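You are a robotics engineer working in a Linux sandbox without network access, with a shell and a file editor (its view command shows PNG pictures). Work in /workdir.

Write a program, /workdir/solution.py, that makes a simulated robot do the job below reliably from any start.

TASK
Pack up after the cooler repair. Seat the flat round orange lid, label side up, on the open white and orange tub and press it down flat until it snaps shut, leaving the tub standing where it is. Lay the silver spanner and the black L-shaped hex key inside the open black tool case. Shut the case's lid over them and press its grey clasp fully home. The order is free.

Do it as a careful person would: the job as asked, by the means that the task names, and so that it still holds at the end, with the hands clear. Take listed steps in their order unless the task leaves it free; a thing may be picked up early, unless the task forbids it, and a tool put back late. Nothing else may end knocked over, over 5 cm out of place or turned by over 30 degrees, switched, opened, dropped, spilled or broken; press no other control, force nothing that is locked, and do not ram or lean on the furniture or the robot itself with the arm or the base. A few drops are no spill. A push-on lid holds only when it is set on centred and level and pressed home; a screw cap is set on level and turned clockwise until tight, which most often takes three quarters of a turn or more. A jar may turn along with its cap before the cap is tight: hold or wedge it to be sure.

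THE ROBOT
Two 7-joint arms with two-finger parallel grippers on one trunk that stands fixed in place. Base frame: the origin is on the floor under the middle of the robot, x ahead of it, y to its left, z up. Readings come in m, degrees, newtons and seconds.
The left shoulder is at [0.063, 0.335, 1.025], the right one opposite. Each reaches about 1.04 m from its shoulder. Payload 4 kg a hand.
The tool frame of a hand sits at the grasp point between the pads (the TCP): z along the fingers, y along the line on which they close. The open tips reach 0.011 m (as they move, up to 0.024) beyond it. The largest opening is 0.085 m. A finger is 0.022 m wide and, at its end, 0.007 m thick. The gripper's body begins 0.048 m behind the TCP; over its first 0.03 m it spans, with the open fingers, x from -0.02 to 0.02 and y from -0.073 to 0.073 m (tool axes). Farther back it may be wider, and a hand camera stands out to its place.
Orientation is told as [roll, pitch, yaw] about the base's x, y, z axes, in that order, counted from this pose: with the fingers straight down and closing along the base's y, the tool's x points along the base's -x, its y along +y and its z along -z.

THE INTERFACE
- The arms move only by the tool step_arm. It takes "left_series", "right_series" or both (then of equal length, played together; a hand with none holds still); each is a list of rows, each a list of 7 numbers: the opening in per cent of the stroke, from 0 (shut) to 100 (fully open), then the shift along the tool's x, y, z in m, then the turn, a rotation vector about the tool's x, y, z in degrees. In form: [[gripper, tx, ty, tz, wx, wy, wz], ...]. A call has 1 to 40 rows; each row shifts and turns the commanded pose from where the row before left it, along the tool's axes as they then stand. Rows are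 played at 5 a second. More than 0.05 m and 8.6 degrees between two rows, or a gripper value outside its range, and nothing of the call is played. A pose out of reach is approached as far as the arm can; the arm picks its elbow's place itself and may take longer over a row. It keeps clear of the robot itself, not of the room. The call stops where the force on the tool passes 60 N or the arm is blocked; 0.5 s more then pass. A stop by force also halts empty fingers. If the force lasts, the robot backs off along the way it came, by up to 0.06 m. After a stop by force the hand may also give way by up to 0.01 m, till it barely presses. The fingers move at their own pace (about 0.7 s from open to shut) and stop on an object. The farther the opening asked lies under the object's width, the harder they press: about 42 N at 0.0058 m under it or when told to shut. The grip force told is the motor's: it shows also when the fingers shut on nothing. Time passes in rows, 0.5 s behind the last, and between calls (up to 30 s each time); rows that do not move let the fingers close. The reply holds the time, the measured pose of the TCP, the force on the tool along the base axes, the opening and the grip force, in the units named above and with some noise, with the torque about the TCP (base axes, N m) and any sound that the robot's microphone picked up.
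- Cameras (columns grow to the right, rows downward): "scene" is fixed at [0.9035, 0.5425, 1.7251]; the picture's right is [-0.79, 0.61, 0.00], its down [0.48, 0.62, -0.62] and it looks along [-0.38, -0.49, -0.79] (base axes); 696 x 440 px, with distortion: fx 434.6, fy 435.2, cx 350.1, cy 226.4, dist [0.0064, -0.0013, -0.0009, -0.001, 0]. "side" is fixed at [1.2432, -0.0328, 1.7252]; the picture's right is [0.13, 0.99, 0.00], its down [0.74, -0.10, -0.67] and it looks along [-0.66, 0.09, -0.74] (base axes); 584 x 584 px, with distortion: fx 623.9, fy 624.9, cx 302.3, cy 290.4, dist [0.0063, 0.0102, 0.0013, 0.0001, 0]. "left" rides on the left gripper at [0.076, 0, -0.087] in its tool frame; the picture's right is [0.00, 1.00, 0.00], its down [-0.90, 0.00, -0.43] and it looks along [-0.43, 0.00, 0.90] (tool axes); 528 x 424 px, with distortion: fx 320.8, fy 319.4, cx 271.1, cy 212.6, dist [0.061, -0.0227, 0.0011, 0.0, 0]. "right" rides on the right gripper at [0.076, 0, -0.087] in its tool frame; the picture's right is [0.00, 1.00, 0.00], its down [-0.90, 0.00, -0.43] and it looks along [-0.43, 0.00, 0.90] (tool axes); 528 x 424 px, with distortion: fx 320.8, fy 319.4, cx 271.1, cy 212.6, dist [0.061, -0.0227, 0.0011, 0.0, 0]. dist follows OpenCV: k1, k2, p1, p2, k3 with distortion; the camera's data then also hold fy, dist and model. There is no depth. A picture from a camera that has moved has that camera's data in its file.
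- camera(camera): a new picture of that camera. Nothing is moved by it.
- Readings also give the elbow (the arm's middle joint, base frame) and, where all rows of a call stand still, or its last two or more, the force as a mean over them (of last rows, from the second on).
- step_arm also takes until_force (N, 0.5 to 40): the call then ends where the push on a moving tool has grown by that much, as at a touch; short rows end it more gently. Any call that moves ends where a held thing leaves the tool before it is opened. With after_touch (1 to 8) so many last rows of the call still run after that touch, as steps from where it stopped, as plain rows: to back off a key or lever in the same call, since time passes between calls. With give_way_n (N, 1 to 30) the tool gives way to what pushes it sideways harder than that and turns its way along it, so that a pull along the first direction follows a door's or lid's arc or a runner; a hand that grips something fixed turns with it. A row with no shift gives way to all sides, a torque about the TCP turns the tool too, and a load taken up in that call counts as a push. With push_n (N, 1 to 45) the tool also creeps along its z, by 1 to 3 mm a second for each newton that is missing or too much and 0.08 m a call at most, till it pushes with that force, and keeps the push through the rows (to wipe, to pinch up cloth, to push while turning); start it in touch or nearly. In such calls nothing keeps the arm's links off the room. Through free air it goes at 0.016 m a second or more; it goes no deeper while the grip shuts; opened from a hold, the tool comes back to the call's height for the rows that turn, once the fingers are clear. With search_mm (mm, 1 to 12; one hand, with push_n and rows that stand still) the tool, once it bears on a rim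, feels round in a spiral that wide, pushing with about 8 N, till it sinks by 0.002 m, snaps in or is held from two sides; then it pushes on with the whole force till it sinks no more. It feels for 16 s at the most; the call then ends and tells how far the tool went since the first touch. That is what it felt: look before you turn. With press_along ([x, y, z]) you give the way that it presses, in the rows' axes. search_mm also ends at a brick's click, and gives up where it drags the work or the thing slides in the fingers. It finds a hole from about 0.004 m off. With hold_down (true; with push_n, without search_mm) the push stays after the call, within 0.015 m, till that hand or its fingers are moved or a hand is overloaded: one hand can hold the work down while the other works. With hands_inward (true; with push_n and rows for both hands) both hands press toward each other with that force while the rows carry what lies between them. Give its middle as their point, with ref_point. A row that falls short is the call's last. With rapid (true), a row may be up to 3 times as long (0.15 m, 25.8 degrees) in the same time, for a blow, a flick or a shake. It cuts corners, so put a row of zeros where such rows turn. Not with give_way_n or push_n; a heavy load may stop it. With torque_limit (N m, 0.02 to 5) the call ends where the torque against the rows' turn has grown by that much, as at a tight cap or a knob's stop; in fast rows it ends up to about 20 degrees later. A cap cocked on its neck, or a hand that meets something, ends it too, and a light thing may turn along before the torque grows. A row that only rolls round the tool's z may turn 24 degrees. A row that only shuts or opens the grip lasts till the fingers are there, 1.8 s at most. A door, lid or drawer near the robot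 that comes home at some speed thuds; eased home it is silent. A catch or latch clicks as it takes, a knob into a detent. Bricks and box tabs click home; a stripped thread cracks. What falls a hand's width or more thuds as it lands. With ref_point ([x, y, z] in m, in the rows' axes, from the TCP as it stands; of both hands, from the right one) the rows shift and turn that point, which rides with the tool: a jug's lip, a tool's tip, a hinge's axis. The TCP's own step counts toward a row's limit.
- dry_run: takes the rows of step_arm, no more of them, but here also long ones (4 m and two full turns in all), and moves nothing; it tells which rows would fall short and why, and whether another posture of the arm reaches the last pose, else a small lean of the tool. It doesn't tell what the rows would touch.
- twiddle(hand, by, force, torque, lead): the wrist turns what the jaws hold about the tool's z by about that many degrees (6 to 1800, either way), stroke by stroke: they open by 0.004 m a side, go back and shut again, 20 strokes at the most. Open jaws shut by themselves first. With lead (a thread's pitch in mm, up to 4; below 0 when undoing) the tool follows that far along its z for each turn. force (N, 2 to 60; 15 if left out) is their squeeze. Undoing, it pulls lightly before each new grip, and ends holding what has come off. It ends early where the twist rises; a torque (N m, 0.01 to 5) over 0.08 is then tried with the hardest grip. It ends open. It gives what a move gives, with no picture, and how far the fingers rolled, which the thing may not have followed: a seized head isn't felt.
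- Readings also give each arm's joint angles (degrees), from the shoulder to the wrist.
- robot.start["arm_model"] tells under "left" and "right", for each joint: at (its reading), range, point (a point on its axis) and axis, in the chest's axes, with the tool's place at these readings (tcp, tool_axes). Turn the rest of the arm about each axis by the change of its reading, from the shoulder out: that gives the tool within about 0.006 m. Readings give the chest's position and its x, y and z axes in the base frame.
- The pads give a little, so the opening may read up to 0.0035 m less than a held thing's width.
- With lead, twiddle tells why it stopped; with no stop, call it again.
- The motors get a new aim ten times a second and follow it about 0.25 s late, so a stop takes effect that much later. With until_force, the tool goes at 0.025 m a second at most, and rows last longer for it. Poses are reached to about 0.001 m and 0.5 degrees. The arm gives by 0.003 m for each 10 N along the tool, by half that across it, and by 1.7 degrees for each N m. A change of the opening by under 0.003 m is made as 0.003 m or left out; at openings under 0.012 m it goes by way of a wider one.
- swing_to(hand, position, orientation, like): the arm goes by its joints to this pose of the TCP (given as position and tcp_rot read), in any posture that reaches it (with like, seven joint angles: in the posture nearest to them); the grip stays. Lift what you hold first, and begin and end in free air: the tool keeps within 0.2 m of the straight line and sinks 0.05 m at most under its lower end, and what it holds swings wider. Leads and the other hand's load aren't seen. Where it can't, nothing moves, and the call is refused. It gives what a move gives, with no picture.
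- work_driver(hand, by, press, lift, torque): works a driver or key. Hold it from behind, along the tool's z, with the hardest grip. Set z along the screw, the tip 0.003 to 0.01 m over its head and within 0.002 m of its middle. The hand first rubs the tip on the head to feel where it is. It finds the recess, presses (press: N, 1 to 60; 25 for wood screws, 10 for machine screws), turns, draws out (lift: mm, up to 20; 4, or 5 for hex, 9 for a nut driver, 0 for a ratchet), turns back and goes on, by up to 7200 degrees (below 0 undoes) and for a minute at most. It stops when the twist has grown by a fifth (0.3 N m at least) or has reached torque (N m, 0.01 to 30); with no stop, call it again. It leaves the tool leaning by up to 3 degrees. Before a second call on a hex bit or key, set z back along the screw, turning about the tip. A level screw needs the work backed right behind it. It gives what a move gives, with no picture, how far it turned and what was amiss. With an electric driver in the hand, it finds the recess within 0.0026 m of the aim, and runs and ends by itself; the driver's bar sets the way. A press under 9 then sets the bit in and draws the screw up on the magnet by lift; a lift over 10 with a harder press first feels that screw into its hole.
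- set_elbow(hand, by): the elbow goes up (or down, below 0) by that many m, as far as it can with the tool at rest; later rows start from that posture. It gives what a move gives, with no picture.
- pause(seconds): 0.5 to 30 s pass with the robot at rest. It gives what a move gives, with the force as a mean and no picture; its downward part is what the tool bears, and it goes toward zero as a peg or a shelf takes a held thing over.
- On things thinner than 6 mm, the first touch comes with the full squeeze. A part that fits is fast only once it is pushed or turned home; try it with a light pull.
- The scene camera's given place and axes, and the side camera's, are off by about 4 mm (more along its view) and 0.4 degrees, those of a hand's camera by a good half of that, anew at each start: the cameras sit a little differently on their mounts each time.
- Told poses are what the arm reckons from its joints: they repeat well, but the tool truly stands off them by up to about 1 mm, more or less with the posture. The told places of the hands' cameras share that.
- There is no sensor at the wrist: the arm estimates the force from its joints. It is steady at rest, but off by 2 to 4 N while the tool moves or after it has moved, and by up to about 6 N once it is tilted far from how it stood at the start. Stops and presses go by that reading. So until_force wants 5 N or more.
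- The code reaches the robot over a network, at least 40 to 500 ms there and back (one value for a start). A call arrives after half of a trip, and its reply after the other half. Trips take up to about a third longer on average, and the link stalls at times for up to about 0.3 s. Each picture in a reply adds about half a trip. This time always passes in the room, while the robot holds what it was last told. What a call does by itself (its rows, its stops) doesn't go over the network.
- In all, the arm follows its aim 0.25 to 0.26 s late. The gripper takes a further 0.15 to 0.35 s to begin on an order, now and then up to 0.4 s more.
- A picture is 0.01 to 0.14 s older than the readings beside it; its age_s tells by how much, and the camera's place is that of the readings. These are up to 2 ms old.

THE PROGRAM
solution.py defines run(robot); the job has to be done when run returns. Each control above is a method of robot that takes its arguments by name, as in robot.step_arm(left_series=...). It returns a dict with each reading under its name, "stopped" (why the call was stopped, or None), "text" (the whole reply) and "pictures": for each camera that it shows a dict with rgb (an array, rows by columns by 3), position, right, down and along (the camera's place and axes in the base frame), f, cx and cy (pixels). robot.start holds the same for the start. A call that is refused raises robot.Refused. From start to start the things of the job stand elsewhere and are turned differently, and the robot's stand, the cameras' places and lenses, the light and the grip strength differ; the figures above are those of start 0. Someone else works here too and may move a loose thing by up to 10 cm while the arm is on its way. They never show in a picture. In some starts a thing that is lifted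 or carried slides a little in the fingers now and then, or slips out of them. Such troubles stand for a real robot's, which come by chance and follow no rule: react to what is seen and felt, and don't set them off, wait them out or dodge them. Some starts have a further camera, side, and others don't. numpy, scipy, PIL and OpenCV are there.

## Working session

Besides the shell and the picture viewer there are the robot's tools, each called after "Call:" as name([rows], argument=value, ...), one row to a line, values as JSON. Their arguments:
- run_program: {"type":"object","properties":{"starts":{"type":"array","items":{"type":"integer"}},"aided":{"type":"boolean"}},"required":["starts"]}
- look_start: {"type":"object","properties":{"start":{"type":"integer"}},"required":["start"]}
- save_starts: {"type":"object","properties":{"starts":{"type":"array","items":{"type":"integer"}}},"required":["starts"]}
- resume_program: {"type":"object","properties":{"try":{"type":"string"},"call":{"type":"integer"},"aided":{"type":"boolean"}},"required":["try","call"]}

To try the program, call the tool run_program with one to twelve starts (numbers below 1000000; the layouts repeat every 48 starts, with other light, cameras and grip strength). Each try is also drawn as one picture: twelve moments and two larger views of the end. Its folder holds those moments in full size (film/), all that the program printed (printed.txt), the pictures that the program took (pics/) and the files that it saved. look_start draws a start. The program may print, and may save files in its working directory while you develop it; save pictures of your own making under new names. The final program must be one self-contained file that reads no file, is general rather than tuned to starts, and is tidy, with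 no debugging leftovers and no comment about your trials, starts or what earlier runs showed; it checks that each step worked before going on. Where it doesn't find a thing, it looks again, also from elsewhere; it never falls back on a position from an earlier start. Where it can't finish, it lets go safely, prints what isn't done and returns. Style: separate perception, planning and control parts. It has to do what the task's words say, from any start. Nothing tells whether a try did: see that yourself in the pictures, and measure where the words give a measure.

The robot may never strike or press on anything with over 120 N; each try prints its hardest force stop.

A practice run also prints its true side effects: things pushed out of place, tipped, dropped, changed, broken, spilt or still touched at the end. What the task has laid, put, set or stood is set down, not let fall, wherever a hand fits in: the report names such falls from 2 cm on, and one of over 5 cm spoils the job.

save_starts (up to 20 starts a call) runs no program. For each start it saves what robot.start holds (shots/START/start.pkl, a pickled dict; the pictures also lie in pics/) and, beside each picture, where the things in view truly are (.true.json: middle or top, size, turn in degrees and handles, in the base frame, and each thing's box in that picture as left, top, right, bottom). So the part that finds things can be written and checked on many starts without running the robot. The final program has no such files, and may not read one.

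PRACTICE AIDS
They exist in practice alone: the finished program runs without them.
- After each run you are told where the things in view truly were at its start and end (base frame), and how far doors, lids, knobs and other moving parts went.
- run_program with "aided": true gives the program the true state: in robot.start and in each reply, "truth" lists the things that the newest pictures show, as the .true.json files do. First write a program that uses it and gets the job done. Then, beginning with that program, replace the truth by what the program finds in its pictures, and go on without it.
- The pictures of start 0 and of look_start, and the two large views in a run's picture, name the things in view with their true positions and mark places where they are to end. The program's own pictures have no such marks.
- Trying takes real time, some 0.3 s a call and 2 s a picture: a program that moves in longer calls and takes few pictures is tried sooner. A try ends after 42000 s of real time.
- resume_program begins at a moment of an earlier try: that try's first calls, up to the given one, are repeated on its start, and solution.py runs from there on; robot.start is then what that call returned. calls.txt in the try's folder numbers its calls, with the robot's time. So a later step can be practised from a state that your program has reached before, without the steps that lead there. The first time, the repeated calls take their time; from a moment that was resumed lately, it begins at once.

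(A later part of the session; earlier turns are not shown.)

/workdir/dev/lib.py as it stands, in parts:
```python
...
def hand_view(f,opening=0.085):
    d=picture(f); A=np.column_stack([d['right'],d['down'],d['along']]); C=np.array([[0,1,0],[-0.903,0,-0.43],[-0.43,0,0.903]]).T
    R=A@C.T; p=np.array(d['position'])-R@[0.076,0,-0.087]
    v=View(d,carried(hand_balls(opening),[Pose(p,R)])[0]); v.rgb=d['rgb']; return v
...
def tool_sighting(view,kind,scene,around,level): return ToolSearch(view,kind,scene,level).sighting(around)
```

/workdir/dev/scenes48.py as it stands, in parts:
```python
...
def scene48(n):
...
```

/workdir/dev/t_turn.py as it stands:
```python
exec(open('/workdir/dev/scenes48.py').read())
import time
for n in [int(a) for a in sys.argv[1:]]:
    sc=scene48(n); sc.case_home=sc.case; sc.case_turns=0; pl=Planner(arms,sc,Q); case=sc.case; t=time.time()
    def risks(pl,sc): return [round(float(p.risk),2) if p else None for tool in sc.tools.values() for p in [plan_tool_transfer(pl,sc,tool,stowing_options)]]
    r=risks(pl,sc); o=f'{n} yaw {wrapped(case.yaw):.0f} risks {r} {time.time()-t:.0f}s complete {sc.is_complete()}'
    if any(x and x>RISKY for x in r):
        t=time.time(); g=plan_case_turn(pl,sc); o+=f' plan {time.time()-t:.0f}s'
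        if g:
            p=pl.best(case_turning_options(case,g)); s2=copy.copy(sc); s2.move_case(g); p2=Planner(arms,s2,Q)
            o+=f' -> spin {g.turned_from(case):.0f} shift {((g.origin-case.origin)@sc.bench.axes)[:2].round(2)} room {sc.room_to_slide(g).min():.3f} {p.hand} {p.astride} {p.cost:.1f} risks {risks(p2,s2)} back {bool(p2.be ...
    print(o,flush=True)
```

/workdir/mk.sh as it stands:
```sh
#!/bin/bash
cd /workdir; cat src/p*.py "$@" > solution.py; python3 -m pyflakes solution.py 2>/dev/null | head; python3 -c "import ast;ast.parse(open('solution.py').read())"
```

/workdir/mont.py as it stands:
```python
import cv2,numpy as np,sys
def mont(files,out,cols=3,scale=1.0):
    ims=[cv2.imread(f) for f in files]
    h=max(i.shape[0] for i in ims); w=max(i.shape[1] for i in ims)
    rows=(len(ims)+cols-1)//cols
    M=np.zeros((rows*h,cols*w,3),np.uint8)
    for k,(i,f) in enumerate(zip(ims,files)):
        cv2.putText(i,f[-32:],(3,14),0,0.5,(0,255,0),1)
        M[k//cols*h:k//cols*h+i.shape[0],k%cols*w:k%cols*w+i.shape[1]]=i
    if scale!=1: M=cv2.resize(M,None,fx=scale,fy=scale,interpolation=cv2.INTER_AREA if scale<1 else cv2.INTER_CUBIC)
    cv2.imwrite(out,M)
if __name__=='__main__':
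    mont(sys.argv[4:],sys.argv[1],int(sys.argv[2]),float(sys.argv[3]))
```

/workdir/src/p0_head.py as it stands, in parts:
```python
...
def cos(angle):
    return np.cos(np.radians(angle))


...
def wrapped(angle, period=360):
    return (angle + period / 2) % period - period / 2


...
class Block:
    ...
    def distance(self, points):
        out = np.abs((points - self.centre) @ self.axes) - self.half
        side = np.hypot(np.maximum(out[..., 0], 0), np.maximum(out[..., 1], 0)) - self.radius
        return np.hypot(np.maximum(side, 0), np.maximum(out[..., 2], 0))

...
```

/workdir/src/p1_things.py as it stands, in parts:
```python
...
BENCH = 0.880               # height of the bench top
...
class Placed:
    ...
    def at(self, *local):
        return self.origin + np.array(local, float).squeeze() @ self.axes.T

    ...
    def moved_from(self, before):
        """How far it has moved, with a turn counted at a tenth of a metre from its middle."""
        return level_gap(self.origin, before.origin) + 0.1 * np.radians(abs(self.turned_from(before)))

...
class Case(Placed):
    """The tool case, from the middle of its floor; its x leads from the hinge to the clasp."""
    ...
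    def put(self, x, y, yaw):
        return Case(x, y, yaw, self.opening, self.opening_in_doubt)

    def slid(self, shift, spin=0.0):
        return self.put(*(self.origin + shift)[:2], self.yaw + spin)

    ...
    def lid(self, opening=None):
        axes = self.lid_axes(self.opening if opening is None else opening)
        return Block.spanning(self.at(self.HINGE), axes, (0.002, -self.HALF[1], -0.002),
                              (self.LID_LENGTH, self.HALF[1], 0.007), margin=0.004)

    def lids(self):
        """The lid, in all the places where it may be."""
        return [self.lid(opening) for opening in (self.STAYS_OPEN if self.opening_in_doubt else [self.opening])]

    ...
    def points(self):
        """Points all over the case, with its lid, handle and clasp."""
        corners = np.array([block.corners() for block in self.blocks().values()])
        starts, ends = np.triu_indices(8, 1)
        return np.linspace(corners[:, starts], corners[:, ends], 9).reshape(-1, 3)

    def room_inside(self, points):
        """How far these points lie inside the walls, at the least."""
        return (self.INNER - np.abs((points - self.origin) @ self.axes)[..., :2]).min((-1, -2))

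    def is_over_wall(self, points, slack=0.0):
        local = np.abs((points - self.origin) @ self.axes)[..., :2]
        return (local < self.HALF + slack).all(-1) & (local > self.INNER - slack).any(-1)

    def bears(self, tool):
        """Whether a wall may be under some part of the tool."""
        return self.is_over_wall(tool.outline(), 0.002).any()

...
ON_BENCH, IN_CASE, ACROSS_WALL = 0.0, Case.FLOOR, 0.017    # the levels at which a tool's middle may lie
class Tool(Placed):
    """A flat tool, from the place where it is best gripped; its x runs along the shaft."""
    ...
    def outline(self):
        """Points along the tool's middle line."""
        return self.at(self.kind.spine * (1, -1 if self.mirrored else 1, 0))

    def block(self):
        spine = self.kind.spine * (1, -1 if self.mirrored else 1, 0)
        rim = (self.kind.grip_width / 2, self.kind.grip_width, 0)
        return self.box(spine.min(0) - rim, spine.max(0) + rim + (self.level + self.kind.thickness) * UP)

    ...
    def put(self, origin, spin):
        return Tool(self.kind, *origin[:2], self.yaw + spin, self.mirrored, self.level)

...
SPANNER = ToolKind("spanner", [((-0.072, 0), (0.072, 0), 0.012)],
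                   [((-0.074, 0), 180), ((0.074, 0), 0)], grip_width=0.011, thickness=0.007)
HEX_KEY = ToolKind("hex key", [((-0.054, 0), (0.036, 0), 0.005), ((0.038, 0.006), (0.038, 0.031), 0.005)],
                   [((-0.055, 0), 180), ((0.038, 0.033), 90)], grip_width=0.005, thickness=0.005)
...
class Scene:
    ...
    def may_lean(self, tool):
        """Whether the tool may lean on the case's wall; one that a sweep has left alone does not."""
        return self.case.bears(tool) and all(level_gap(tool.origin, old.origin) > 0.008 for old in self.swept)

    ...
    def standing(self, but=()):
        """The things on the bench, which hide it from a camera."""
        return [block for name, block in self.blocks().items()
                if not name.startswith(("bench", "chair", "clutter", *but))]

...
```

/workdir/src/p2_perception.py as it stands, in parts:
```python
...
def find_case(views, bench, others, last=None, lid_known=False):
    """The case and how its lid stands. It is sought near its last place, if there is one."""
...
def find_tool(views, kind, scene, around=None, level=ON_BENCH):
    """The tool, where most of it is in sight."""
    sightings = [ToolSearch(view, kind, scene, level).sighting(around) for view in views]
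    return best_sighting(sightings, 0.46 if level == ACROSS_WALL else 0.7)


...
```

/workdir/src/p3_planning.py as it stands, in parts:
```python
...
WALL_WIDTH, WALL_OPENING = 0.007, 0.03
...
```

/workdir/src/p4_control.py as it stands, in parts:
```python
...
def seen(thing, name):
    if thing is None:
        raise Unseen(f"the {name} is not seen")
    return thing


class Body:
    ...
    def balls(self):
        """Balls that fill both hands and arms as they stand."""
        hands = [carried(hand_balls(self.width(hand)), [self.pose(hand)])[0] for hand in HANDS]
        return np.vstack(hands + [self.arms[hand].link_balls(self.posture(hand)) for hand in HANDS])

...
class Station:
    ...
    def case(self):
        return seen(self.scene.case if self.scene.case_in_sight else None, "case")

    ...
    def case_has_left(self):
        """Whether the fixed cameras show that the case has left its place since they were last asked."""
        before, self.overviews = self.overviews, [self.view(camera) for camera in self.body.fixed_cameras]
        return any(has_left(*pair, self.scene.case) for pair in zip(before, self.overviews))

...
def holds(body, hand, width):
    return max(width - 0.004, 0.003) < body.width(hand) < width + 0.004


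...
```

```bash
cd /workdir/runs/076_start285/pics && python3 /workdir/mont.py /workdir/tmp/m1.png 3 0.8 143_left.png 144_right.png 151_left.png 157_right.png 164_right.png 175_left.png 177_right.png 183_left.png 189_right.png; sed -n 575,641p /workdir/src/p2*.py
```

```text
    def __init__(self, view, kind, scene, level):
        self.view, self.kind, self.scene, self.level = view, kind, scene, level
        self.image, self.height = CONTRASTS[level](view, kind, scene), level + kind.thickness / 2
        self.clear = 0.5 if level == ACROSS_WALL else 0.25      # the contrast that counts as clear
        self.triples, weights = tool_probes(kind)
        if level == ACROSS_WALL:    # the key's short leg may hang down out of sight
            weights = weights * np.where(self.triples[:, 0, 1] > 0, 0.2, 1)
        self.weights = weights / weights.sum()

    def quality(self, values, full):
        return agreement(np.minimum(values[..., 1], values[..., 2]) - values[..., 0], full) @ self.weights

    def likely_cells(self, grid, top):
        """The cells of a map from above on which the tool's middle may lie: those in narrow dark lines."""
        filled = np.nan_to_num(top, nan=np.nanmedian(top))
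        groove = ndimage.grey_closing(filled, size=11) - filled
        groove[np.isnan(top) | (filled > ndimage.minimum_filter(filled, 3) + 0.1)] = 0
        if self.level == ACROSS_WALL:   # its middle may be over the wall, where nothing shows
            groove = ndimage.maximum_filter(groove, 3) + self.scene.case.is_over_wall(grid, 0.008)
            groove[~self.scene.case.is_over_wall(grid, 0.07)] = 0
        most = 9000 if self.level == ACROSS_WALL else 1500
        return np.argwhere(groove > max(0.15, np.partition(groove.ravel(), -most)[-most]))

    def rough_fits(self, around):
        """The likeliest ways for the tool to lie, as (side, pose); side -1 is its mirror image."""
        grid = work_area(self.height, self.CELL, around)
        top = self.view.sample(self.image, grid)
        cells = [] if np.isnan(top).all() else self.likely_cells(grid, top)
        if not len(cells):
            return []
        places, fits = grid[tuple(cells.T)], []
        sides, period = ((1,), 180) if self.kind is SPANNER else ((1, -1), 360)
        for side, yaw in itertools.product(sides, range(0, period, 4)):
            offsets = np.round((self.triples * (1, side, 0)) @ yawed(yaw).T / self.CELL).astype(int)
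            rows = np.clip(cells[:, 0, None, None] + offsets[..., 0], 0, top.shape[0] - 1)
            columns = np.clip(cells[:, 1, None, None] + offsets[..., 1], 0, top.shape[1] - 1)
            trust = credit(self.view, self.scene, self.kind, self.level, places, yaw)
            scores = trust * self.quality(top[rows, columns], self.clear)
            fits.append((scores.max(), side, (*places[scores.argmax(), :2], yaw)))
        return [fit[1:] for fit in sorted(fits, reverse=True)[:4]]

    def fine_fit(self, side, start):
        """The tool, moved from this start until it fits best, and its quality."""
        view, kind, level = self.view, self.kind, self.level

        def probes(p):
            return on_bench(p[0], p[1], self.height) + (self.triples * (1, side, 0)) @ yawed(p[2]).T

        pose, _ = climb(lambda p: self.quality(view.sample(self.image, probes(p)), 1.0), start, (0.002, 0.002, 2))
        if level == ON_BENCH and not has_tool_colour(view, kind, probes(pose)):
            return None, 0.0
        place, values = on_bench(*pose[:2], self.height), view.sample(self.image, probes(pose))
        under = self.scene.case.level_at(place) if level == ACROSS_WALL else level
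        trust = credit(view, self.scene, kind, level, place, pose[2])
        if level == IN_CASE:    # what lies against a wall does not show
            trust = trust / max(np.isfinite(values).all(1) @ self.weights, 0.62)
        return Tool(kind, *pose, side < 0, under), trust * self.quality(values, self.clear)

    def sighting(self, around):
        """The best place for the tool, and its quality."""
        fits = [(None, 0.0), *itertools.starmap(self.fine_fit, self.rough_fits(around))]
        tool, quality = max(fits, key=itemgetter(1))
        if tool and self.kind is SPANNER and self.level == ON_BENCH:
            tool = centred_spanner(self.view, self.image, tool)
        return tool, quality
```

View /workdir/tmp/m1.png

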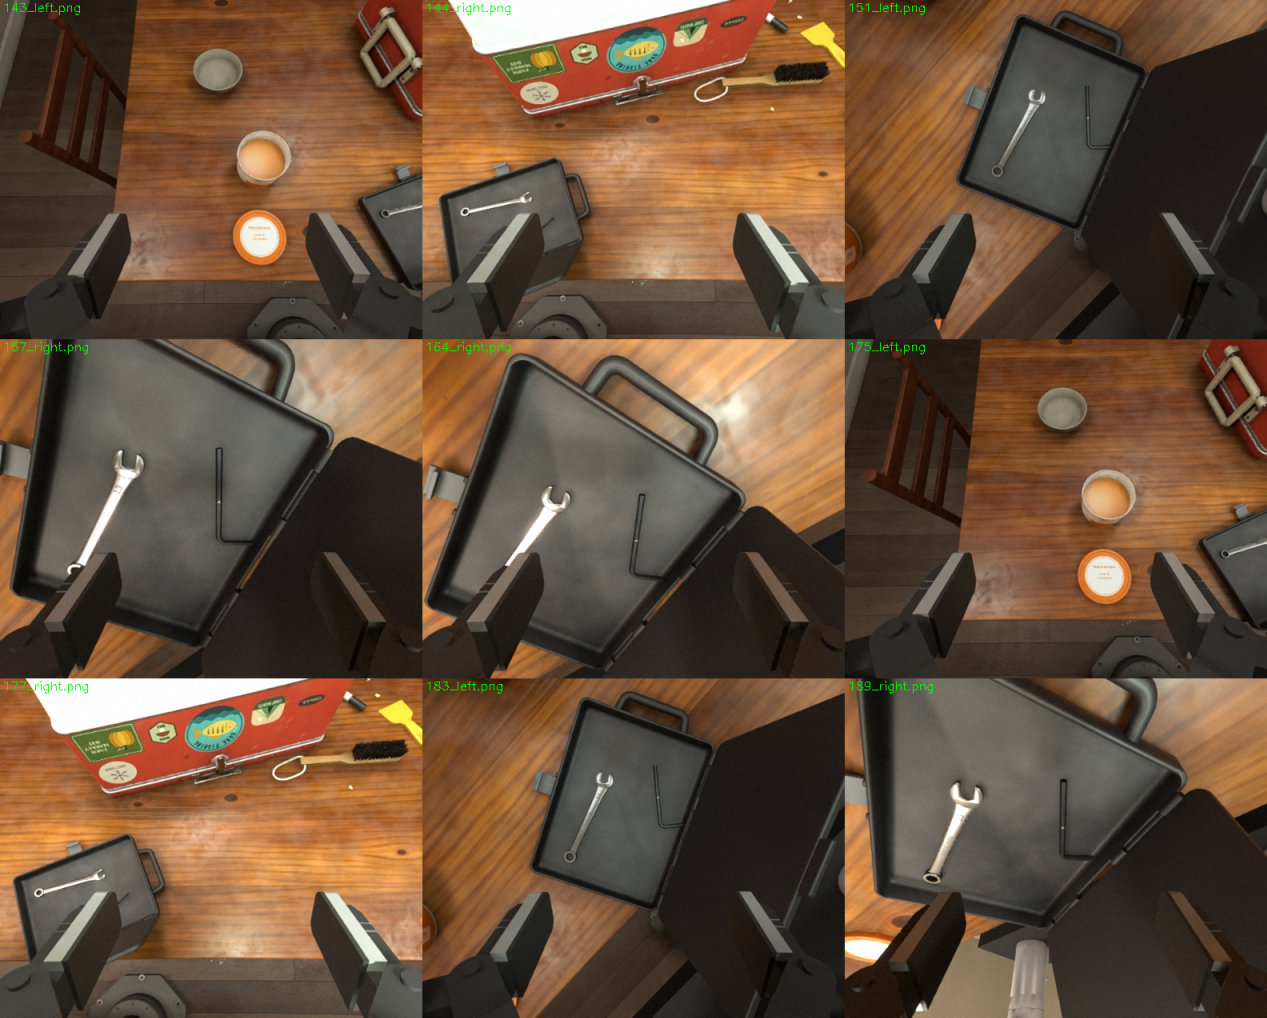

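```bash
cd /workdir && cat dev/lib.py | head -40; sed -n 470,562p src/p2*.py
```

```text
import glob,json,pickle,time,sys,os,warnings
def source(parts='p0 p1 p2 p3'):
    return ''.join(open(glob.glob(f'/workdir/src/{p}_*.py')[0]).read() for p in parts.split())
exec(source())
def picture(f):
    d=json.load(open(f.replace('.png','.json'))); d['rgb']=cv2.imread(f)[...,::-1].copy(); return d
def hand_view(f,opening=0.085):
    d=picture(f); A=np.column_stack([d['right'],d['down'],d['along']]); C=np.array([[0,1,0],[-0.903,0,-0.43],[-0.43,0,0.903]]).T
    R=A@C.T; p=np.array(d['position'])-R@[0.076,0,-0.087]
    v=View(d,carried(hand_balls(opening),[Pose(p,R)])[0]); v.rgb=d['rgb']; return v
def draw(v,blocks=(),pts=(),s=1):
    im=cv2.resize(v.rgb[...,::-1].copy(),None,fx=s,fy=s); m=np.isnan(v.warm); m=cv2.resize(m.astype(np.uint8),None,fx=s,fy=s)>0; im[m]=im[m]//2+(60,0,0)
    for b in blocks:
        uv=(v.pixels(b.corners())+0.5)*s-0.5; cv2.polylines(im,[cv2.convexHull(np.round(np.clip(uv,-3000,3000)*8).astype(np.int32))],True,(0,255,0),1,cv2.LINE_AA,3)
    for P in pts:
        for u in (v.pixels(np.atleast_2d(P))+0.5)*s-0.5: cv2.circle(im,tuple(np.round(np.clip(u,-3000,3000)*8).astype(int).tolist()),8,(255,255,0),-1,cv2.LINE_AA,3)
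    return im
def true_case(T):
    L=T['tool case lid']; f=np.cross([0,0,1],L['axis']); yaw=yaw_of(f)
    if 'tool case clasp' in T: yaw=yaw_of(np.array(T['tool case clasp']['pivot'])-L['pivot'])
    c=np.array(L['pivot'])+0.101*heading(yaw); return Case(c[0],c[1],yaw,L['now'])
def wrap(a,m=360): return (a+m/2)%m-m/2
sys.path.insert(0,'/workdir/dev')
from lay import layout
def true_scene(n):
    T=layout(n); st=pickle.load(open(f'/workdir/shots/{n}/start.pkl','rb')); sc=Scene()
    V=[View(st['pictures'][c],np.zeros((0,4))) for c in st['pictures'] if c not in HANDS]
    if 'lid' in T: lid=np.array(T['lid']['centre'])
    else: lid=max((on_bench(x,y,LID_HEIGHT) for x in np.arange(0.37,0.58,0.05) for y in(0.22,0.27,0.32)),key=lambda c:max(climb(lambda p:label_agreement(v,c+[*p,0]),(0,0),(0.004,0.004),1)[1] for v in V))
    lid[2]=BENCH+LID_HEIGHT; sc.lid=lid; sc.bench=Bench(lid[0]-0.09,lid[1]+0.33,0); sc.cooler=Cooler(*(sc.bench.origin[:2]+[0.606,-0.935]),16)
    sc.case=true_case(T); sc.tub=on_bench(*T['hand cleaner tub']['centre'][:2],TUB_HEIGHT); sc.clutter=[upright_cylinder(on_bench(lid[0]+0.41,lid[1]+0.09),0.07,0.05)]
    for k in(SPANNER,HEX_KEY):
        t=T[k.name]; c=np.array(t['centre'])+(yawed(t['yaw'])@[0.007,-0.0155,0] if k is HEX_KEY else 0); sc.tools[k]=Tool(k,c[0],c[1],t['yaw'])
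    return st,sc
def tool_sighting(view,kind,scene,around,level): return ToolSearch(view,kind,scene,level).sighting(around)

# ---------------------------------------------------------------- tools

def tool_probes(kind):
    """Triples of points (on the tool, and off it on two sides) in its own axes, with their weights."""
    triples, weights = [], []
    for a, b, width in kind.bars:
        a, b = np.array([*a, 0]), np.array([*b, 0])
        across = (width / 2 + 0.0045) * np.cross(UP, unit(b - a))
        if kind is SPANNER:
            a, b = 0.72 * a, 0.72 * b
        spots = np.linspace(a, b, int(np.linalg.norm(b - a) / 0.007) + 2)
        triples += [(p, p + across, p - across) for p in spots]
        weights += [np.sqrt(np.linalg.norm(b - a)) / len(spots)] * len(spots)
    for place, yaw in kind.ends:
        end, out = np.array([*place, 0]), heading(yaw)
        depths = (0.019, 0.023) if kind is SPANNER else (0.003, 0.008)
        for inside, outside in zip(depths, (0.004, 0.012)):
            triples.append((end - inside * out, end + outside * out, end + outside * out))
            weights.append(0.035)
    return np.array(triples), np.array(weights) / sum(weights)


def contrast_on_bench(view, kind, scene):
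    """An image of the open bench in which this kind of tool is darker than the wood."""
    warm = np.log(np.maximum(view.warm, 0) + 0.3)
    image = warm - 0.7 * np.log(view.pale + 0.1) if kind is SPANNER else warm + np.log(view.bright + 0.1)
    return np.where(view.full_size(scene.bench.holds(view.ground())), view.without(image, scene.standing()), np.nan)


def contrast_in_case(view, kind, scene):
    """The same for the floor of the case."""
    light = np.log(view.bright + 0.05)
    if kind is HEX_KEY:     # a sheen may run along its middle
        sheen = int(0.004 / view.pixel_size(scene.case.origin)) + 1
        light = np.minimum(light, ndimage.grey_opening(np.nan_to_num(light), size=sheen))
    image = view.without(light * (-1.0 if kind is SPANNER else 2.0), scene.case.lids())
    image[~view.full_size(view.silhouette([scene.case.floor()]))] = np.nan
    if kind is HEX_KEY and np.isfinite(image).any():    # or the floor beside the spanner would pass for dark
        image = np.minimum(image, np.nanmedian(image) + 0.15)
    return image


def contrast_across_wall(view, kind, scene):
    """The same for both. Silver shows against the walls too."""
    if kind is SPANNER:
        return view.without(-1.3 * np.log(view.pale + 0.1), scene.standing(but=("case",)) + scene.case.lids())
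    return np.fmax(contrast_on_bench(view, kind, scene), contrast_in_case(view, kind, scene))


CONTRASTS = {ON_BENCH: contrast_on_bench, IN_CASE: contrast_in_case, ACROSS_WALL: contrast_across_wall}


def has_tool_colour(view, kind, points):
    """Whether a bar on the wood is silver, or black, as this kind of tool is; points are its probes."""
    def ratio(image):
        values = view.sample(image, points) + 0.03
        ratios = values[:, 0] / np.maximum(values[:, 1:].mean(1), 0.01)
        return np.nanmedian(ratios) if np.isfinite(ratios).any() else np.nan

    if kind is SPANNER:
        return ratio(view.pale) > 1.3 and ratio(view.tint) < 0.58
    return ratio(view.pale) < 1.35 and ratio(view.bright) < 0.8


def credit(view, scene, kind, level, points, yaw):
    """How far a line at this yaw through each point may be trusted: shadows run along walls and along tools."""
    if kind is SPANNER or level == ON_BENCH:
        return 1.0
    case, shaft = scene.case, points[..., None, :] + kind.spine[:13:3, :1] * heading(yaw)
    if level == IN_CASE:
        doubtful = case.is_over_wall(shaft, 0.015).all(-1)
    else:
        doubtful = ~(case.is_over_wall(shaft, 0.008).any(-1) & case.crosses_wall(points, yaw))
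    on_floor = view.eye + (points - view.eye) * (BENCH + IN_CASE - view.eye[2]) / (points - view.eye)[..., 2:]
    for tool in scene.stowed.values():
        if abs(wrapped(yaw - tool.yaw, 180)) < 20:
            doubtful |= np.abs((on_floor - tool.origin) @ tool.axes[:, 1]) < (0.02 if level == IN_CASE else 0.03)
    return np.where(doubtful, 0.6 * (level == IN_CASE), 1.0)


def centred_spanner(view, image, spanner):
    """The spanner on the bench, moved until its heads too meet those in the image."""
    x, y = np.meshgrid(np.linspace(-0.114, 0.114, 153), np.linspace(-0.018, 0.018, 25))
    points, shape = np.stack([x, y, np.full_like(x, SPANNER.thickness / 2)], -1), on_spanner(x, y)

    def likeness(pose):
        values = view.sample(image, Placed(*pose).at(points))
        on, off = (values[part & np.isfinite(values)] for part in (shape, ~shape))
        if min(len(on), len(off)) < 100:
            return 0.0
        return (off.mean() - on.mean()) * np.sqrt(len(on) * len(off)) / (len(on) + len(off)) / np.nanstd(values)
```

```bash
cd /workdir && cat > dev/t_285.py <<'EOF'
exec(open('/workdir/dev/scenes48.py').read())
d='/workdir/runs/076_start285/pics/'
sc=scene48(45); sc.tools={}; sc.case=Case(0.508,-0.1,24,105); sc.swept=[]
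V=[hand_view(d+f) for f in ('175_left.png','177_right.png')]
c=find_case(V,sc.bench,sc.standing(but=("case","clasp","tub","lid")),sc.case); print('glance',c.origin.round(4),round(c.yaw,1),c.opening); sc.case=c
sc.stowed={SPANNER:Tool(SPANNER,0.537,-0.056,-72,False,IN_CASE)}
def s(t,q=None): return None if t is None else f'{((t.origin-c.origin)@c.axes)[:2].round(3)} {wrapped(t.yaw-c.yaw):.0f} m{int(t.mirrored)} L{t.level} bears{int(c.bears(t))} room{c.room_inside(t.outline()):.3f} q{q:.2f}'
for f in '151_left 157_right 164_right 183_left 189_right 197_right 205_right 213_right 224_right'.split():
    v=hand_view(d+f+'.png'); print(f,s(*tool_sighting(v,HEX_KEY,sc,c.origin,IN_CASE)),'|',s(*tool_sighting(v,HEX_KEY,sc,c.at(-0.05,-0.04,0),ACROSS_WALL)))
EOF
python3 dev/t_285.py
```

```text
glance [ 0.508 -0.098  0.88 ] 24.3 103.75
151_left [-0.057 -0.032] 111 m0 L0.004 bears1 room-0.010 q0.91 | [-0.068 -0.011] 116 m0 L0.004 bears1 room-0.022 q0.51
157_right [-0.058 -0.037] 111 m0 L0.004 bears1 room-0.011 q1.00 | [-0.038 -0.081] -66 m1 L0.004 bears1 room-0.009 q0.61
164_right [-0.056 -0.036] 109 m0 L0.004 bears1 room-0.008 q0.99 | [-0.036 -0.082] -65 m1 L0.004 bears1 room-0.009 q0.63
183_left [-0.05  -0.028] 115 m0 L0.004 bears1 room-0.004 q0.90 | [0.044 0.089] -120 m0 L0.004 bears1 room-0.016 q0.05
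189_right [-0.049 -0.035] 115 m0 L0.004 bears1 room-0.003 q1.00 | [-0.025 -0.082] -62 m1 L0.004 bears1 room-0.010 q0.64
197_right [-0.048 -0.03 ] 115 m0 L0.004 bears1 room-0.003 q0.97 | [-0.065 -0.006] 120 m0 L0.004 bears1 room-0.021 q0.54
205_right [-0.049 -0.036] 115 m0 L0.004 bears1 room-0.004 q0.99 | None
213_right [-0.049 -0.034] 114 m0 L0.004 bears1 room-0.003 q0.93 | None
224_right [-0.052 -0.032] 115 m0 L0.004 bears1 room-0.006 q1.00 | [-0.065 -0.005] 121 m0 L0.004 bears1 room-0.021 q0.59
```

```bash
cd /workdir && cat > tmp/e_turn4.py <<'EOF'
from dev.ed import sub
sub('p1','''    def slid(self, shift, spin=0.0):
        return self.put(*(self.origin + shift)[:2], self.yaw + spin)
''','''    def slid(self, shift, spin=0.0):
        """The case after a slide, in which an open lid may fall back to its stop."""
        return Case(*(self.origin + shift)[:2], self.yaw + spin, self.opening, self.opening > 0)
''')
sub('p1','''    def crosses_wall(self, points, yaw):
''','''    def bears_shaft(self, tool):
        return self.bears(tool) and self.is_over_wall(tool.outline()[:BAR_POINTS], 0.008).any()

    def crosses_wall(self, points, yaw):
''')
sub('p1','''the levels at which a tool's middle may lie
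''','''the levels at which a tool's middle may lie
BAR_POINTS = 13     # so many points stand for each bar of a tool; the first bar is its shaft
''')
sub('p1','(*b, 0), 13) for a, b, _ in bars','(*b, 0), BAR_POINTS) for a, b, _ in bars')
sub('p2','kind.spine[:13:3, :1]','kind.spine[:BAR_POINTS:3, :1]')
sub('p1','''        """How near the case comes to the other things on the bench, at each step of its way to the goal."""
''','''        """The room between the case and the other things, at each step of its way to the goal.

        Its lid needs the more to spare, the higher up: a touch would bring it down.
        """
''')
sub('p1','''        return np.min([block.distance(points).min(1) for block in others], axis=0, initial=1.0)
''','''        distances = np.min([block.distance(points) for block in others], axis=0, initial=1.0)
        return (distances - 0.1 * np.maximum(points[..., 2] - BENCH - Case.TOP, 0)).min(1)
''')
sub('p2','''    found = find_tool([view], tool.kind, scene, tool.origin, ACROSS_WALL if scene.may_lean(tool) else tool.level)
''','''    raised = scene.may_lean(tool) and scene.case.bears_shaft(tool)
    found = (raised and find_tool([view], tool.kind, scene, tool.origin, ACROSS_WALL)
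             or find_tool([view], tool.kind, scene, tool.origin, tool.level))
''')
sub('p2','''    if flat and not case.bears(flat):
''','''    if flat and not case.bears_shaft(flat):
''')
sub('p3','WALL_WIDTH, WALL_OPENING = 0.007, 0.03','WALL_WIDTH, WALL_OPENING = 0.005, 0.028')
sub('p3','''            effort = there.moved_from(scene.case) + 10 * max(0.025 - room, 0)
''','''            hidden = max(cos(there.yaw), 0)     # how far the lid stands between the robot and the inside
            effort = there.moved_from(scene.case) + 10 * max(0.025 - room, 0) + 0.4 * hidden
''')
sub('p3','''        room = min((lid.distance(balls[..., :3]) - balls[..., 3]).min() for lid in case.lids())
''','''        room = (case.lid(Case.STAYS_OPEN[0]).distance(balls[..., :3]) - balls[..., 3]).min()
''')
sub('p4','''def holds(body, hand, width):
    return max(width - 0.004, 0.003)''','''def holds(body, hand, width):
    return max(width - 0.004, 0.003)''')
EOF
PYTHONPATH=. python3 tmp/e_turn4.py && ./mk.sh && awk 'length>120' src/*.py
(timeout 570 python3 dev/t_turn.py 3 11 19 42 > tmp/s0.txt 2>&1 &) ; timeout 570 python3 dev/t_turn.py 5 12 40 45 > tmp/s1.txt 2>&1; sleep 5; cat tmp/s0.txt tmp/s1.txt
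```

```text
3 yaw 80 risks [1.53, 1.6] 11s complete True plan 21s -> spin -75 shift [0. 0.] room 0.057 left (0.02, 0, 1) 0.2 risks [0.21, 0.26] back True
11 yaw 70 risks [1.47, 1.96] 9s complete True plan 23s -> spin 0 shift [ 0.  -0.1] room 0.062 left (0.02, 0, 1) 0.2 risks [0.4, 0.5] back True
19 yaw 141 risks [1.51, None] 3s complete True plan 15s -> spin 25 shift [ 0.05 -0.05] room 0.029 right (0.05, 0, 1) 0.3 risks [0.39, None] back True
42 yaw 103 risks [1.19, 1.42] 5s complete True plan 6s
5 yaw 96 risks [1.17, 1.05] 8s complete True plan 18s
12 yaw 89 risks [1.73] 3s complete False plan 7s -> spin 50 shift [ 0.05 -0.1 ] room 0.020 right (0.02, 0, 1) 0.4 risks [0.45] back True
40 yaw 110 risks [1.73, 1.25] 7s complete True plan 11s -> spin 75 shift [ 0.  -0.1] room 0.025 right (0.02, 0, 1) 0.5 risks [0.45, 0.13] back True
45 yaw 93 risks [1.47, 1.32] 18s complete True plan 27s -> spin 75 shift [ 0.   -0.05] room 0.032 right (0.02, 0, 1) 0.5 risks [0.34, 0.49] back True
```

```bash
cd /workdir && cat > tmp/e_turn5.py <<'EOF'
from dev.ed import sub
sub('p4','''    station.case()
    station.case_has_left()
''','''    seen(station.case().opening or None, "case's inside")
    station.case_has_left()
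''')
EOF
PYTHONPATH=. python3 tmp/e_turn5.py && ./mk.sh && awk 'length>120' src/*.py
```

```text
(no output)
```

Call:
run_program(starts=[285,245,291,299,300,307,328,333])

```text
start 285: the program ran to its end; ended at 581 s after 250 calls; force stops 0; side effects: hex key was let fall 4 cm into its place; picture: runs/080_start285/film.png
truly, at the start (base frame, m): hand cleaner tub middle [0.63, 0.265, 0.925], turned -63.0 degrees; spanner middle [0.597, -0.384, 0.883], turned -108.0 degrees; tool case top [0.499, -0.054, 0.884], turned 93.0 degrees; hex key middle [0.605, -0.513, 0.882], turned 36.0 degrees; tool case lid middle [0.505, -0.16, 1.01], turned to 92.1 degrees (shut 0.0, open 105.0); tool case clasp middle [0.493, 0.063, 0.889], turned to 75.0 degrees (shut 0.0, open 75.0); lid middle [0.47, 0.27, 0.885], turned -90.0 degrees; tool case middle [0.517, -0.05, 0.893], turned 93.0 degrees
truly, at the end (base frame, m): hand cleaner tub middle [0.63, 0.265, 0.925], turned -63.0 degrees; spanner middle [0.498, -0.04, 0.887], turned 178.0 degrees; tool case top [0.503, -0.054, 0.884], turned 93.0 degrees; hex key middle [0.534, -0.046, 0.886], turned -17.0 degrees; tool case lid middle [0.503, -0.054, 0.91], turned to -0.0 degrees (shut 0.0, open 105.0); tool case clasp middle [0.497, 0.056, 0.905], turned to 0.0 degrees (shut 0.0, open 75.0); lid middle [0.63, 0.265, 0.968], turned -91.0 degrees
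truly, parts that move: tool case lid turns from 0 (shut) to 105 (open) degrees: 92.1 at the start, -0 to 105 on the way, -0 at the end; tool case clasp turns from 0 (shut) to 75 (open) degrees: 75 at the start, -0 to 75 on the way, 0 at the end; cooler latch turns from 0 (shut) to 90 (open) degrees: -0 at the start, -0 to -0 on the way, -0 at the end; cooler lid turns from 0 (shut) to 100 (open) degrees: -0 at the start, -0 to -0 on the way, -0 at the end; plain end carrying handle turns from 0 (shut) to 168 (open) degrees: -0 at the start, -0 to -0 on the way, -0 at the end
setback: the right arm was stopped: stopped in row 18 (right hand): the held thing left the tool; the commanded pose is now the measured one
done

start 245: the program ran to its end; ended at 421 s after 224 calls; force stops 0; side effects: none; picture: runs/080_start245/film.png
truly, at the start (base frame, m): hand cleaner tub middle [0.696, 0.323, 0.925], turned 56.0 degrees; spanner middle [0.658, -0.431, 0.883], turned -75.0 degrees; tool case top [0.624, -0.092, 0.884], turned 95.0 degrees; hex key middle [0.607, -0.273, 0.882], turned -120.0 degrees; tool case lid middle [0.634, -0.198, 1.01], turned to 92.1 degrees (shut 0.0, open 105.0); tool case clasp middle [0.613, 0.025, 0.889], turned to 75.0 degrees (shut 0.0, open 75.0)
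truly, at the end (base frame, m): hand cleaner tub middle [0.696, 0.323, 0.925], turned 56.0 degrees; spanner middle [0.624, -0.076, 0.887], turned 0.0 degrees; tool case top [0.628, -0.092, 0.884], turned 95.0 degrees; tool case lid middle [0.628, -0.092, 0.91], turned to -0.0 degrees (shut 0.0, open 105.0); tool case clasp middle [0.618, 0.017, 0.905], turned to 0.0 degrees (shut 0.0, open 75.0)
truly, parts that move: tool case lid turns from 0 (shut) to 105 (open) degrees: 92.1 at the start, -0 to 105 on the way, -0 at the end; tool case clasp turns from 0 (shut) to 75 (open) degrees: 75 at the start, -0 to 75 on the way, 0 at the end; cooler latch turns from 0 (shut) to 90 (open) degrees: -0 at the start, -0 to -0 on the way, -0 at the end; cooler lid turns from 0 (shut) to 100 (open) degrees: -0 at the start, -0 to -0 on the way, -0 at the end; plain end carrying handle turns from 0 (shut) to 168 (open) degrees: -0 at the start, -0 to -0 on the way, -0 at the end
setback: the right arm was stopped: stopped in row 6 (right hand): the held thing left the tool; the commanded pose is now the measured one
done

start 291: the program ran to its end; ended at 433 s after 244 calls; force stops 0; side effects: none; picture: runs/080_start291/film.png
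truly, at the start (base frame, m): hand cleaner tub middle [0.75, 0.282, 0.925], turned 104.0 degrees; spanner middle [0.771, -0.16, 0.883], turned 15.0 degrees; tool case top [0.592, 0.042, 0.884], turned 80.0 degrees; hex key middle [0.626, -0.305, 0.882], turned 28.0 degrees; tool case lid middle [0.574, -0.063, 1.01], turned to 92.1 degrees (shut 0.0, open 105.0); tool case clasp middle [0.612, 0.158, 0.889], turned to 75.0 degrees (shut 0.0, open 75.0); tool case middle [0.61, 0.042, 0.893], turned 80.0 degrees; lid middle [0.57, 0.32, 0.885], turned -90.0 degrees
truly, at the end (base frame, m): hand cleaner tub middle [0.751, 0.282, 0.925], turned 104.0 degrees; spanner middle [0.618, 0.047, 0.887], turned 17.0 degrees; tool case top [0.6, 0.033, 0.884], turned 80.0 degrees; hex key middle [0.512, 0.064, 0.886], turned 62.0 degrees; tool case lid middle [0.6, 0.034, 0.91], turned to -0.0 degrees (shut 0.0, open 105.0); tool case clasp middle [0.619, 0.142, 0.905], turned to 0.0 degrees (shut 0.0, open 75.0)
truly, parts that move: tool case lid turns from 0 (shut) to 105 (open) degrees: 92.1 at the start, -0 to 105 on the way, -0 at the end; tool case clasp turns from 0 (shut) to 75 (open) degrees: 75 at the start, -0 to 75 on the way, 0 at the end; cooler latch turns from 0 (shut) to 90 (open) degrees: -0 at the start, -0 to -0 on the way, -0 at the end; plain end carrying handle turns from 0 (shut) to 168 (open) degrees: -0 at the start, -0 to -0 on the way, -0 at the end; cooler lid turns from 0 (shut) to 100 (open) degrees: -0 at the start, -0 to -0 on the way, -0 at the end
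done

start 299: the program ran to its end; ended at 1775 s after 1049 calls; force stops 0; side effects: tool case was pushed out of place; picture: runs/080_start299/film.png
truly, at the start (base frame, m): hand cleaner tub middle [0.61, 0.407, 0.925], turned -170.0 degrees; spanner middle [0.597, -0.409, 0.883], turned 69.0 degrees; tool case top [0.517, 0.038, 0.884], turned 70.0 degrees; hex key middle [0.474, -0.466, 0.882], turned -157.0 degrees; tool case lid middle [0.48, -0.062, 1.01], turned to 92.1 degrees (shut 0.0, open 105.0); tool case clasp middle [0.558, 0.148, 0.889], turned to 75.0 degrees (shut 0.0, open 75.0); tool case middle [0.535, 0.035, 0.893], turned 70.0 degrees
truly, at the end (base frame, m): hand cleaner tub middle [0.61, 0.407, 0.925], turned -170.0 degrees; spanner middle [0.538, -0.063, 0.887], turned 109.0 degrees; tool case top [0.517, -0.063, 0.884], turned 45.0 degrees; hex key middle [0.621, -0.182, 0.888], turned 159.0 degrees; tool case lid middle [0.426, -0.154, 1.006], turned to 105.0 degrees (shut 0.0, open 105.0); tool case clasp middle [0.6, 0.021, 0.889], turned to 75.0 degrees (shut 0.0, open 75.0)
truly, parts that move: tool case lid turns from 0 (shut) to 105 (open) degrees: 92.1 at the start, 92.1 to 105 on the way, 105 at the end; tool case clasp turns from 0 (shut) to 75 (open) degrees: 75 at the start, 75 to 75 on the way, 75 at the end; cooler latch turns from 0 (shut) to 90 (open) degrees: -0 at the start, -0 to -0 on the way, -0 at the end; cooler lid turns from 0 (shut) to 100 (open) degrees: -0 at the start, -0 to -0 on the way, -0 at the end; plain end carrying handle turns from 0 (shut) to 168 (open) degrees: -0 at the start, -0 to -0 on the way, -0 at the end
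setback: the fingers met something over the spanner
setback: the right arm was stopped: stopped in row 6 (right hand): the held thing left the tool; the commanded pose is now the measured one
setback: the right arm was stopped: stopped in row 17 (right hand): the held thing left the tool; the commanded pose is now the measured one
setback: the hex key is not seen
setback: the hex key is not where it was
setback: the hex key is not seen
setback: the hex key is not where it was
setback: the hex key is not seen
setback: the hex key is not where it was
setback: the hex key is not where it was
setback: the hex key is not seen
setback: the lid is not felt where it should be
setback: the lid is not felt where it should be
setback: the lid is not felt where it should be
setback: the lid is not felt where it should be
setback: the lid is not felt where it should be
setback: the lid is not felt where it should be
setback: the lid does not lie level on the tub
setback: the lid is not felt where it should be
setback: the lid is not seen
setback: the hex key is not seen
setback: the hex key is not where it was
setback: the hex key is not where it was
setback: the hex key is not seen
setback: the hex key is not where it was
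setback: the hex key is not seen
setback: the hex key is not seen
setback: the lid is not seen
setback: no way to slide the lid
setback: the lid is not seen
setback: no way to slide the lid
setback: the lid is not seen
setback: no way to slide the lid
setback: the lid is not seen
setback: no way to slide the lid
setback: the lid is not seen
not done: the hex key is not in the case; the case is not turned back; the case is not shut and clasped; the lid is not snapped onto the tub

start 300: the program ran to its end; ended at 1061 s after 570 calls; force stops 0; side effects: none; picture: runs/080_start300/film.png
truly, at the start (base frame, m): hand cleaner tub middle [0.805, 0.082, 0.925], turned 122.0 degrees; spanner middle [0.629, -0.462, 0.883], turned -63.0 degrees; tool case top [0.548, 0.009, 0.884], turned 89.0 degrees; hex key middle [0.544, -0.173, 0.882], turned -94.0 degrees; tool case lid middle [0.547, -0.097, 1.01], turned to 92.1 degrees (shut 0.0, open 105.0); tool case clasp middle [0.549, 0.127, 0.889], turned to 75.0 degrees (shut 0.0, open 75.0); lid middle [0.52, 0.22, 0.885], turned -90.0 degrees; tool case middle [0.566, 0.012, 0.893], turned 89.0 degrees
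truly, at the end (base frame, m): hand cleaner tub middle [0.805, 0.082, 0.925], turned 122.0 degrees; tool case top [0.551, 0.007, 0.884], turned 83.0 degrees; hex key middle [0.527, 0.058, 0.916], turned -175.0 degrees; tool case lid middle [0.551, 0.008, 0.91], turned to -0.0 degrees (shut 0.0, open 105.0); tool case clasp middle [0.566, 0.124, 0.889], turned to 75.0 degrees (shut 0.0, open 75.0)
truly, parts that move: tool case lid turns from 0 (shut) to 105 (open) degrees: 92.1 at the start, -0 to 105 on the way, -0 at the end; tool case clasp turns from 0 (shut) to 75 (open) degrees: 75 at the start, 75 to 75 on the way, 75 at the end; cooler latch turns from 0 (shut) to 90 (open) degrees: -0 at the start, -0 to -0 on the way, -0 at the end; cooler lid turns from 0 (shut) to 100 (open) degrees: -0 at the start, -0 to -0 on the way, -0 at the end; plain end carrying handle turns from 0 (shut) to 168 (open) degrees: -0 at the start, -0 to -0 on the way, -0 at the end
setback: the hex key is not in the fingers
setback: no way to look at the case
setback: the left arm was stopped: stopped in row 7 (left hand): the held thing left the tool; the commanded pose is now the measured one
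setback: the left arm was stopped: stopped in row 11 (left hand): the held thing left the tool; the commanded pose is now the measured one
setback: the hex key is not where it was
setback: the hex key is not where it was
setback: lid and tub are not seen side by side
setback: no way to reach the hex key
setback: the left hand fell short
setback: the left arm was stopped: stopped in row 6 (left hand): the held thing left the tool; the commanded pose is now the measured one
setback: the left hand fell short
setback: the left arm was stopped: stopped in row 6 (left hand): the held thing left the tool; the commanded pose is now the measured one
setback: the left hand fell short
setback: the hex key is not where it was
setback: the hex key is not where it was
setback: the hex key is not where it was
not done: the hex key is not in the case; the case is not turned back; the case is not shut and clasped

start 307: the program ran to its end; ended at 563 s after 281 calls; force stops 0; side effects: none; picture: runs/080_start307/film.png
truly, at the start (base frame, m): hand cleaner tub middle [0.723, 0.349, 0.925], turned -86.0 degrees; spanner middle [0.664, -0.383, 0.883], turned 29.0 degrees; tool case top [0.555, 0.047, 0.884], turned 141.0 degrees; hex key middle [0.783, -0.32, 0.882], turned 86.0 degrees; tool case lid middle [0.638, -0.02, 1.01], turned to 92.1 degrees (shut 0.0, open 105.0); tool case clasp middle [0.463, 0.121, 0.889], turned to 75.0 degrees (shut 0.0, open 75.0); tool case middle [0.564, 0.063, 0.893], turned 141.0 degrees; lid middle [0.52, 0.32, 0.885], turned -90.0 degrees
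truly, at the end (base frame, m): hand cleaner tub middle [0.724, 0.349, 0.925], turned -87.0 degrees; spanner middle [0.555, 0.029, 0.887], turned 6.0 degrees; tool case top [0.569, 0.052, 0.884], turned 142.0 degrees; hex key middle [0.554, 0.101, 0.886], turned 33.0 degrees; tool case lid middle [0.569, 0.052, 0.91], turned to -0.0 degrees (shut 0.0, open 105.0); tool case clasp middle [0.483, 0.12, 0.905], turned to 0.0 degrees (shut 0.0, open 75.0)
truly, parts that move: tool case lid turns from 0 (shut) to 105 (open) degrees: 92.1 at the start, -0 to 105 on the way, -0 at the end; tool case clasp turns from 0 (shut) to 75 (open) degrees: 75 at the start, -0 to 75 on the way, 0 at the end; cooler latch turns from 0 (shut) to 90 (open) degrees: -0 at the start, -0 to -0 on the way, -0 at the end; plain end carrying handle turns from 0 (shut) to 168 (open) degrees: -0 at the start, -0 to -0 on the way, -0 at the end; cooler lid turns from 0 (shut) to 100 (open) degrees: -0 at the start, -0 to -0 on the way, -0 at the end
done

start 328: the program ran to its end; ended at 603 s after 282 calls; force stops 0; side effects: none; picture: runs/080_start328/film.png
truly, at the start (base frame, m): hand cleaner tub middle [0.475, 0.485, 0.925], turned -109.0 degrees; spanner middle [0.702, -0.514, 0.883], turned 85.0 degrees; tool case top [0.527, 0.04, 0.884], turned 110.0 degrees; hex key middle [0.514, -0.249, 0.882], turned -156.0 degrees; tool case lid middle [0.563, -0.06, 1.01], turned to 92.1 degrees (shut 0.0, open 105.0); tool case clasp middle [0.487, 0.151, 0.889], turned to 75.0 degrees (shut 0.0, open 75.0); lid middle [0.47, 0.27, 0.885], turned -90.0 degrees; tool case middle [0.543, 0.049, 0.893], turned 110.0 degrees
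truly, at the end (base frame, m): hand cleaner tub middle [0.475, 0.485, 0.925], turned -109.0 degrees; spanner middle [0.522, 0.068, 0.887], turned 15.0 degrees; tool case top [0.529, 0.046, 0.884], turned 109.0 degrees; hex key middle [0.514, -0.003, 0.886], turned -171.0 degrees; tool case lid middle [0.529, 0.047, 0.91], turned to -0.0 degrees (shut 0.0, open 105.0); tool case clasp middle [0.493, 0.15, 0.905], turned to 0.0 degrees (shut 0.0, open 75.0); lid middle [0.475, 0.485, 0.968], turned -64.0 degrees
truly, parts that move: tool case lid turns from 0 (shut) to 105 (open) degrees: 92.1 at the start, -0 to 105 on the way, -0 at the end; tool case clasp turns from 0 (shut) to 75 (open) degrees: 75 at the start, -0 to 75 on the way, 0 at the end; cooler latch turns from 0 (shut) to 90 (open) degrees: -0 at the start, -0 to -0 on the way, -0 at the end; plain end carrying handle turns from 0 (shut) to 168 (open) degrees: -0 at the start, -0 to -0 on the way, -0 at the end; cooler lid turns from 0 (shut) to 100 (open) degrees: -0 at the start, -0 to -0 on the way, -0 at the end; drain end carrying handle turns from 0 (shut) to 168 (open) degrees: -0 at the start, -0 to -0 on the way, -0 at the end
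setback: the spanner is not in the fingers
done

start 333: the program ran to its end; ended at 575 s after 264 calls; force stops 0; side effects: none; picture: runs/080_start333/film.png
truly, at the start (base frame, m): hand cleaner tub middle [0.63, 0.265, 0.925], turned -63.0 degrees; spanner middle [0.597, -0.384, 0.883], turned -108.0 degrees; tool case top [0.499, -0.054, 0.884], turned 93.0 degrees; hex key middle [0.605, -0.513, 0.882], turned 36.0 degrees; tool case lid middle [0.505, -0.16, 1.01], turned to 92.1 degrees (shut 0.0, open 105.0); tool case clasp middle [0.493, 0.063, 0.889], turned to 75.0 degrees (shut 0.0, open 75.0); lid middle [0.47, 0.27, 0.885], turned -90.0 degrees; tool case middle [0.517, -0.05, 0.893], turned 93.0 degrees
truly, at the end (base frame, m): hand cleaner tub middle [0.63, 0.265, 0.925], turned -63.0 degrees; spanner middle [0.508, -0.036, 0.887], turned 179.0 degrees; tool case top [0.508, -0.05, 0.884], turned 93.0 degrees; hex key middle [0.456, -0.088, 0.886], turned -36.0 degrees; tool case lid middle [0.508, -0.05, 0.91], turned to -0.0 degrees (shut 0.0, open 105.0); tool case clasp middle [0.502, 0.059, 0.905], turned to 0.0 degrees (shut 0.0, open 75.0); lid middle [0.63, 0.265, 0.968], turned -88.0 degrees
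truly, parts that move: tool case lid turns from 0 (shut) to 105 (open) degrees: 92.1 at the start, -0 to 105 on the way, -0 at the end; tool case clasp turns from 0 (shut) to 75 (open) degrees: 75 at the start, -0 to 75 on the way, 0 at the end; cooler latch turns from 0 (shut) to 90 (open) degrees: -0 at the start, -0 to -0 on the way, -0 at the end; cooler lid turns from 0 (shut) to 100 (open) degrees: -0 at the start, -0 to -0 on the way, -0 at the end; plain end carrying handle turns from 0 (shut) to 168 (open) degrees: -0 at the start, -0 to -0 on the way, -0 at the end
done
```

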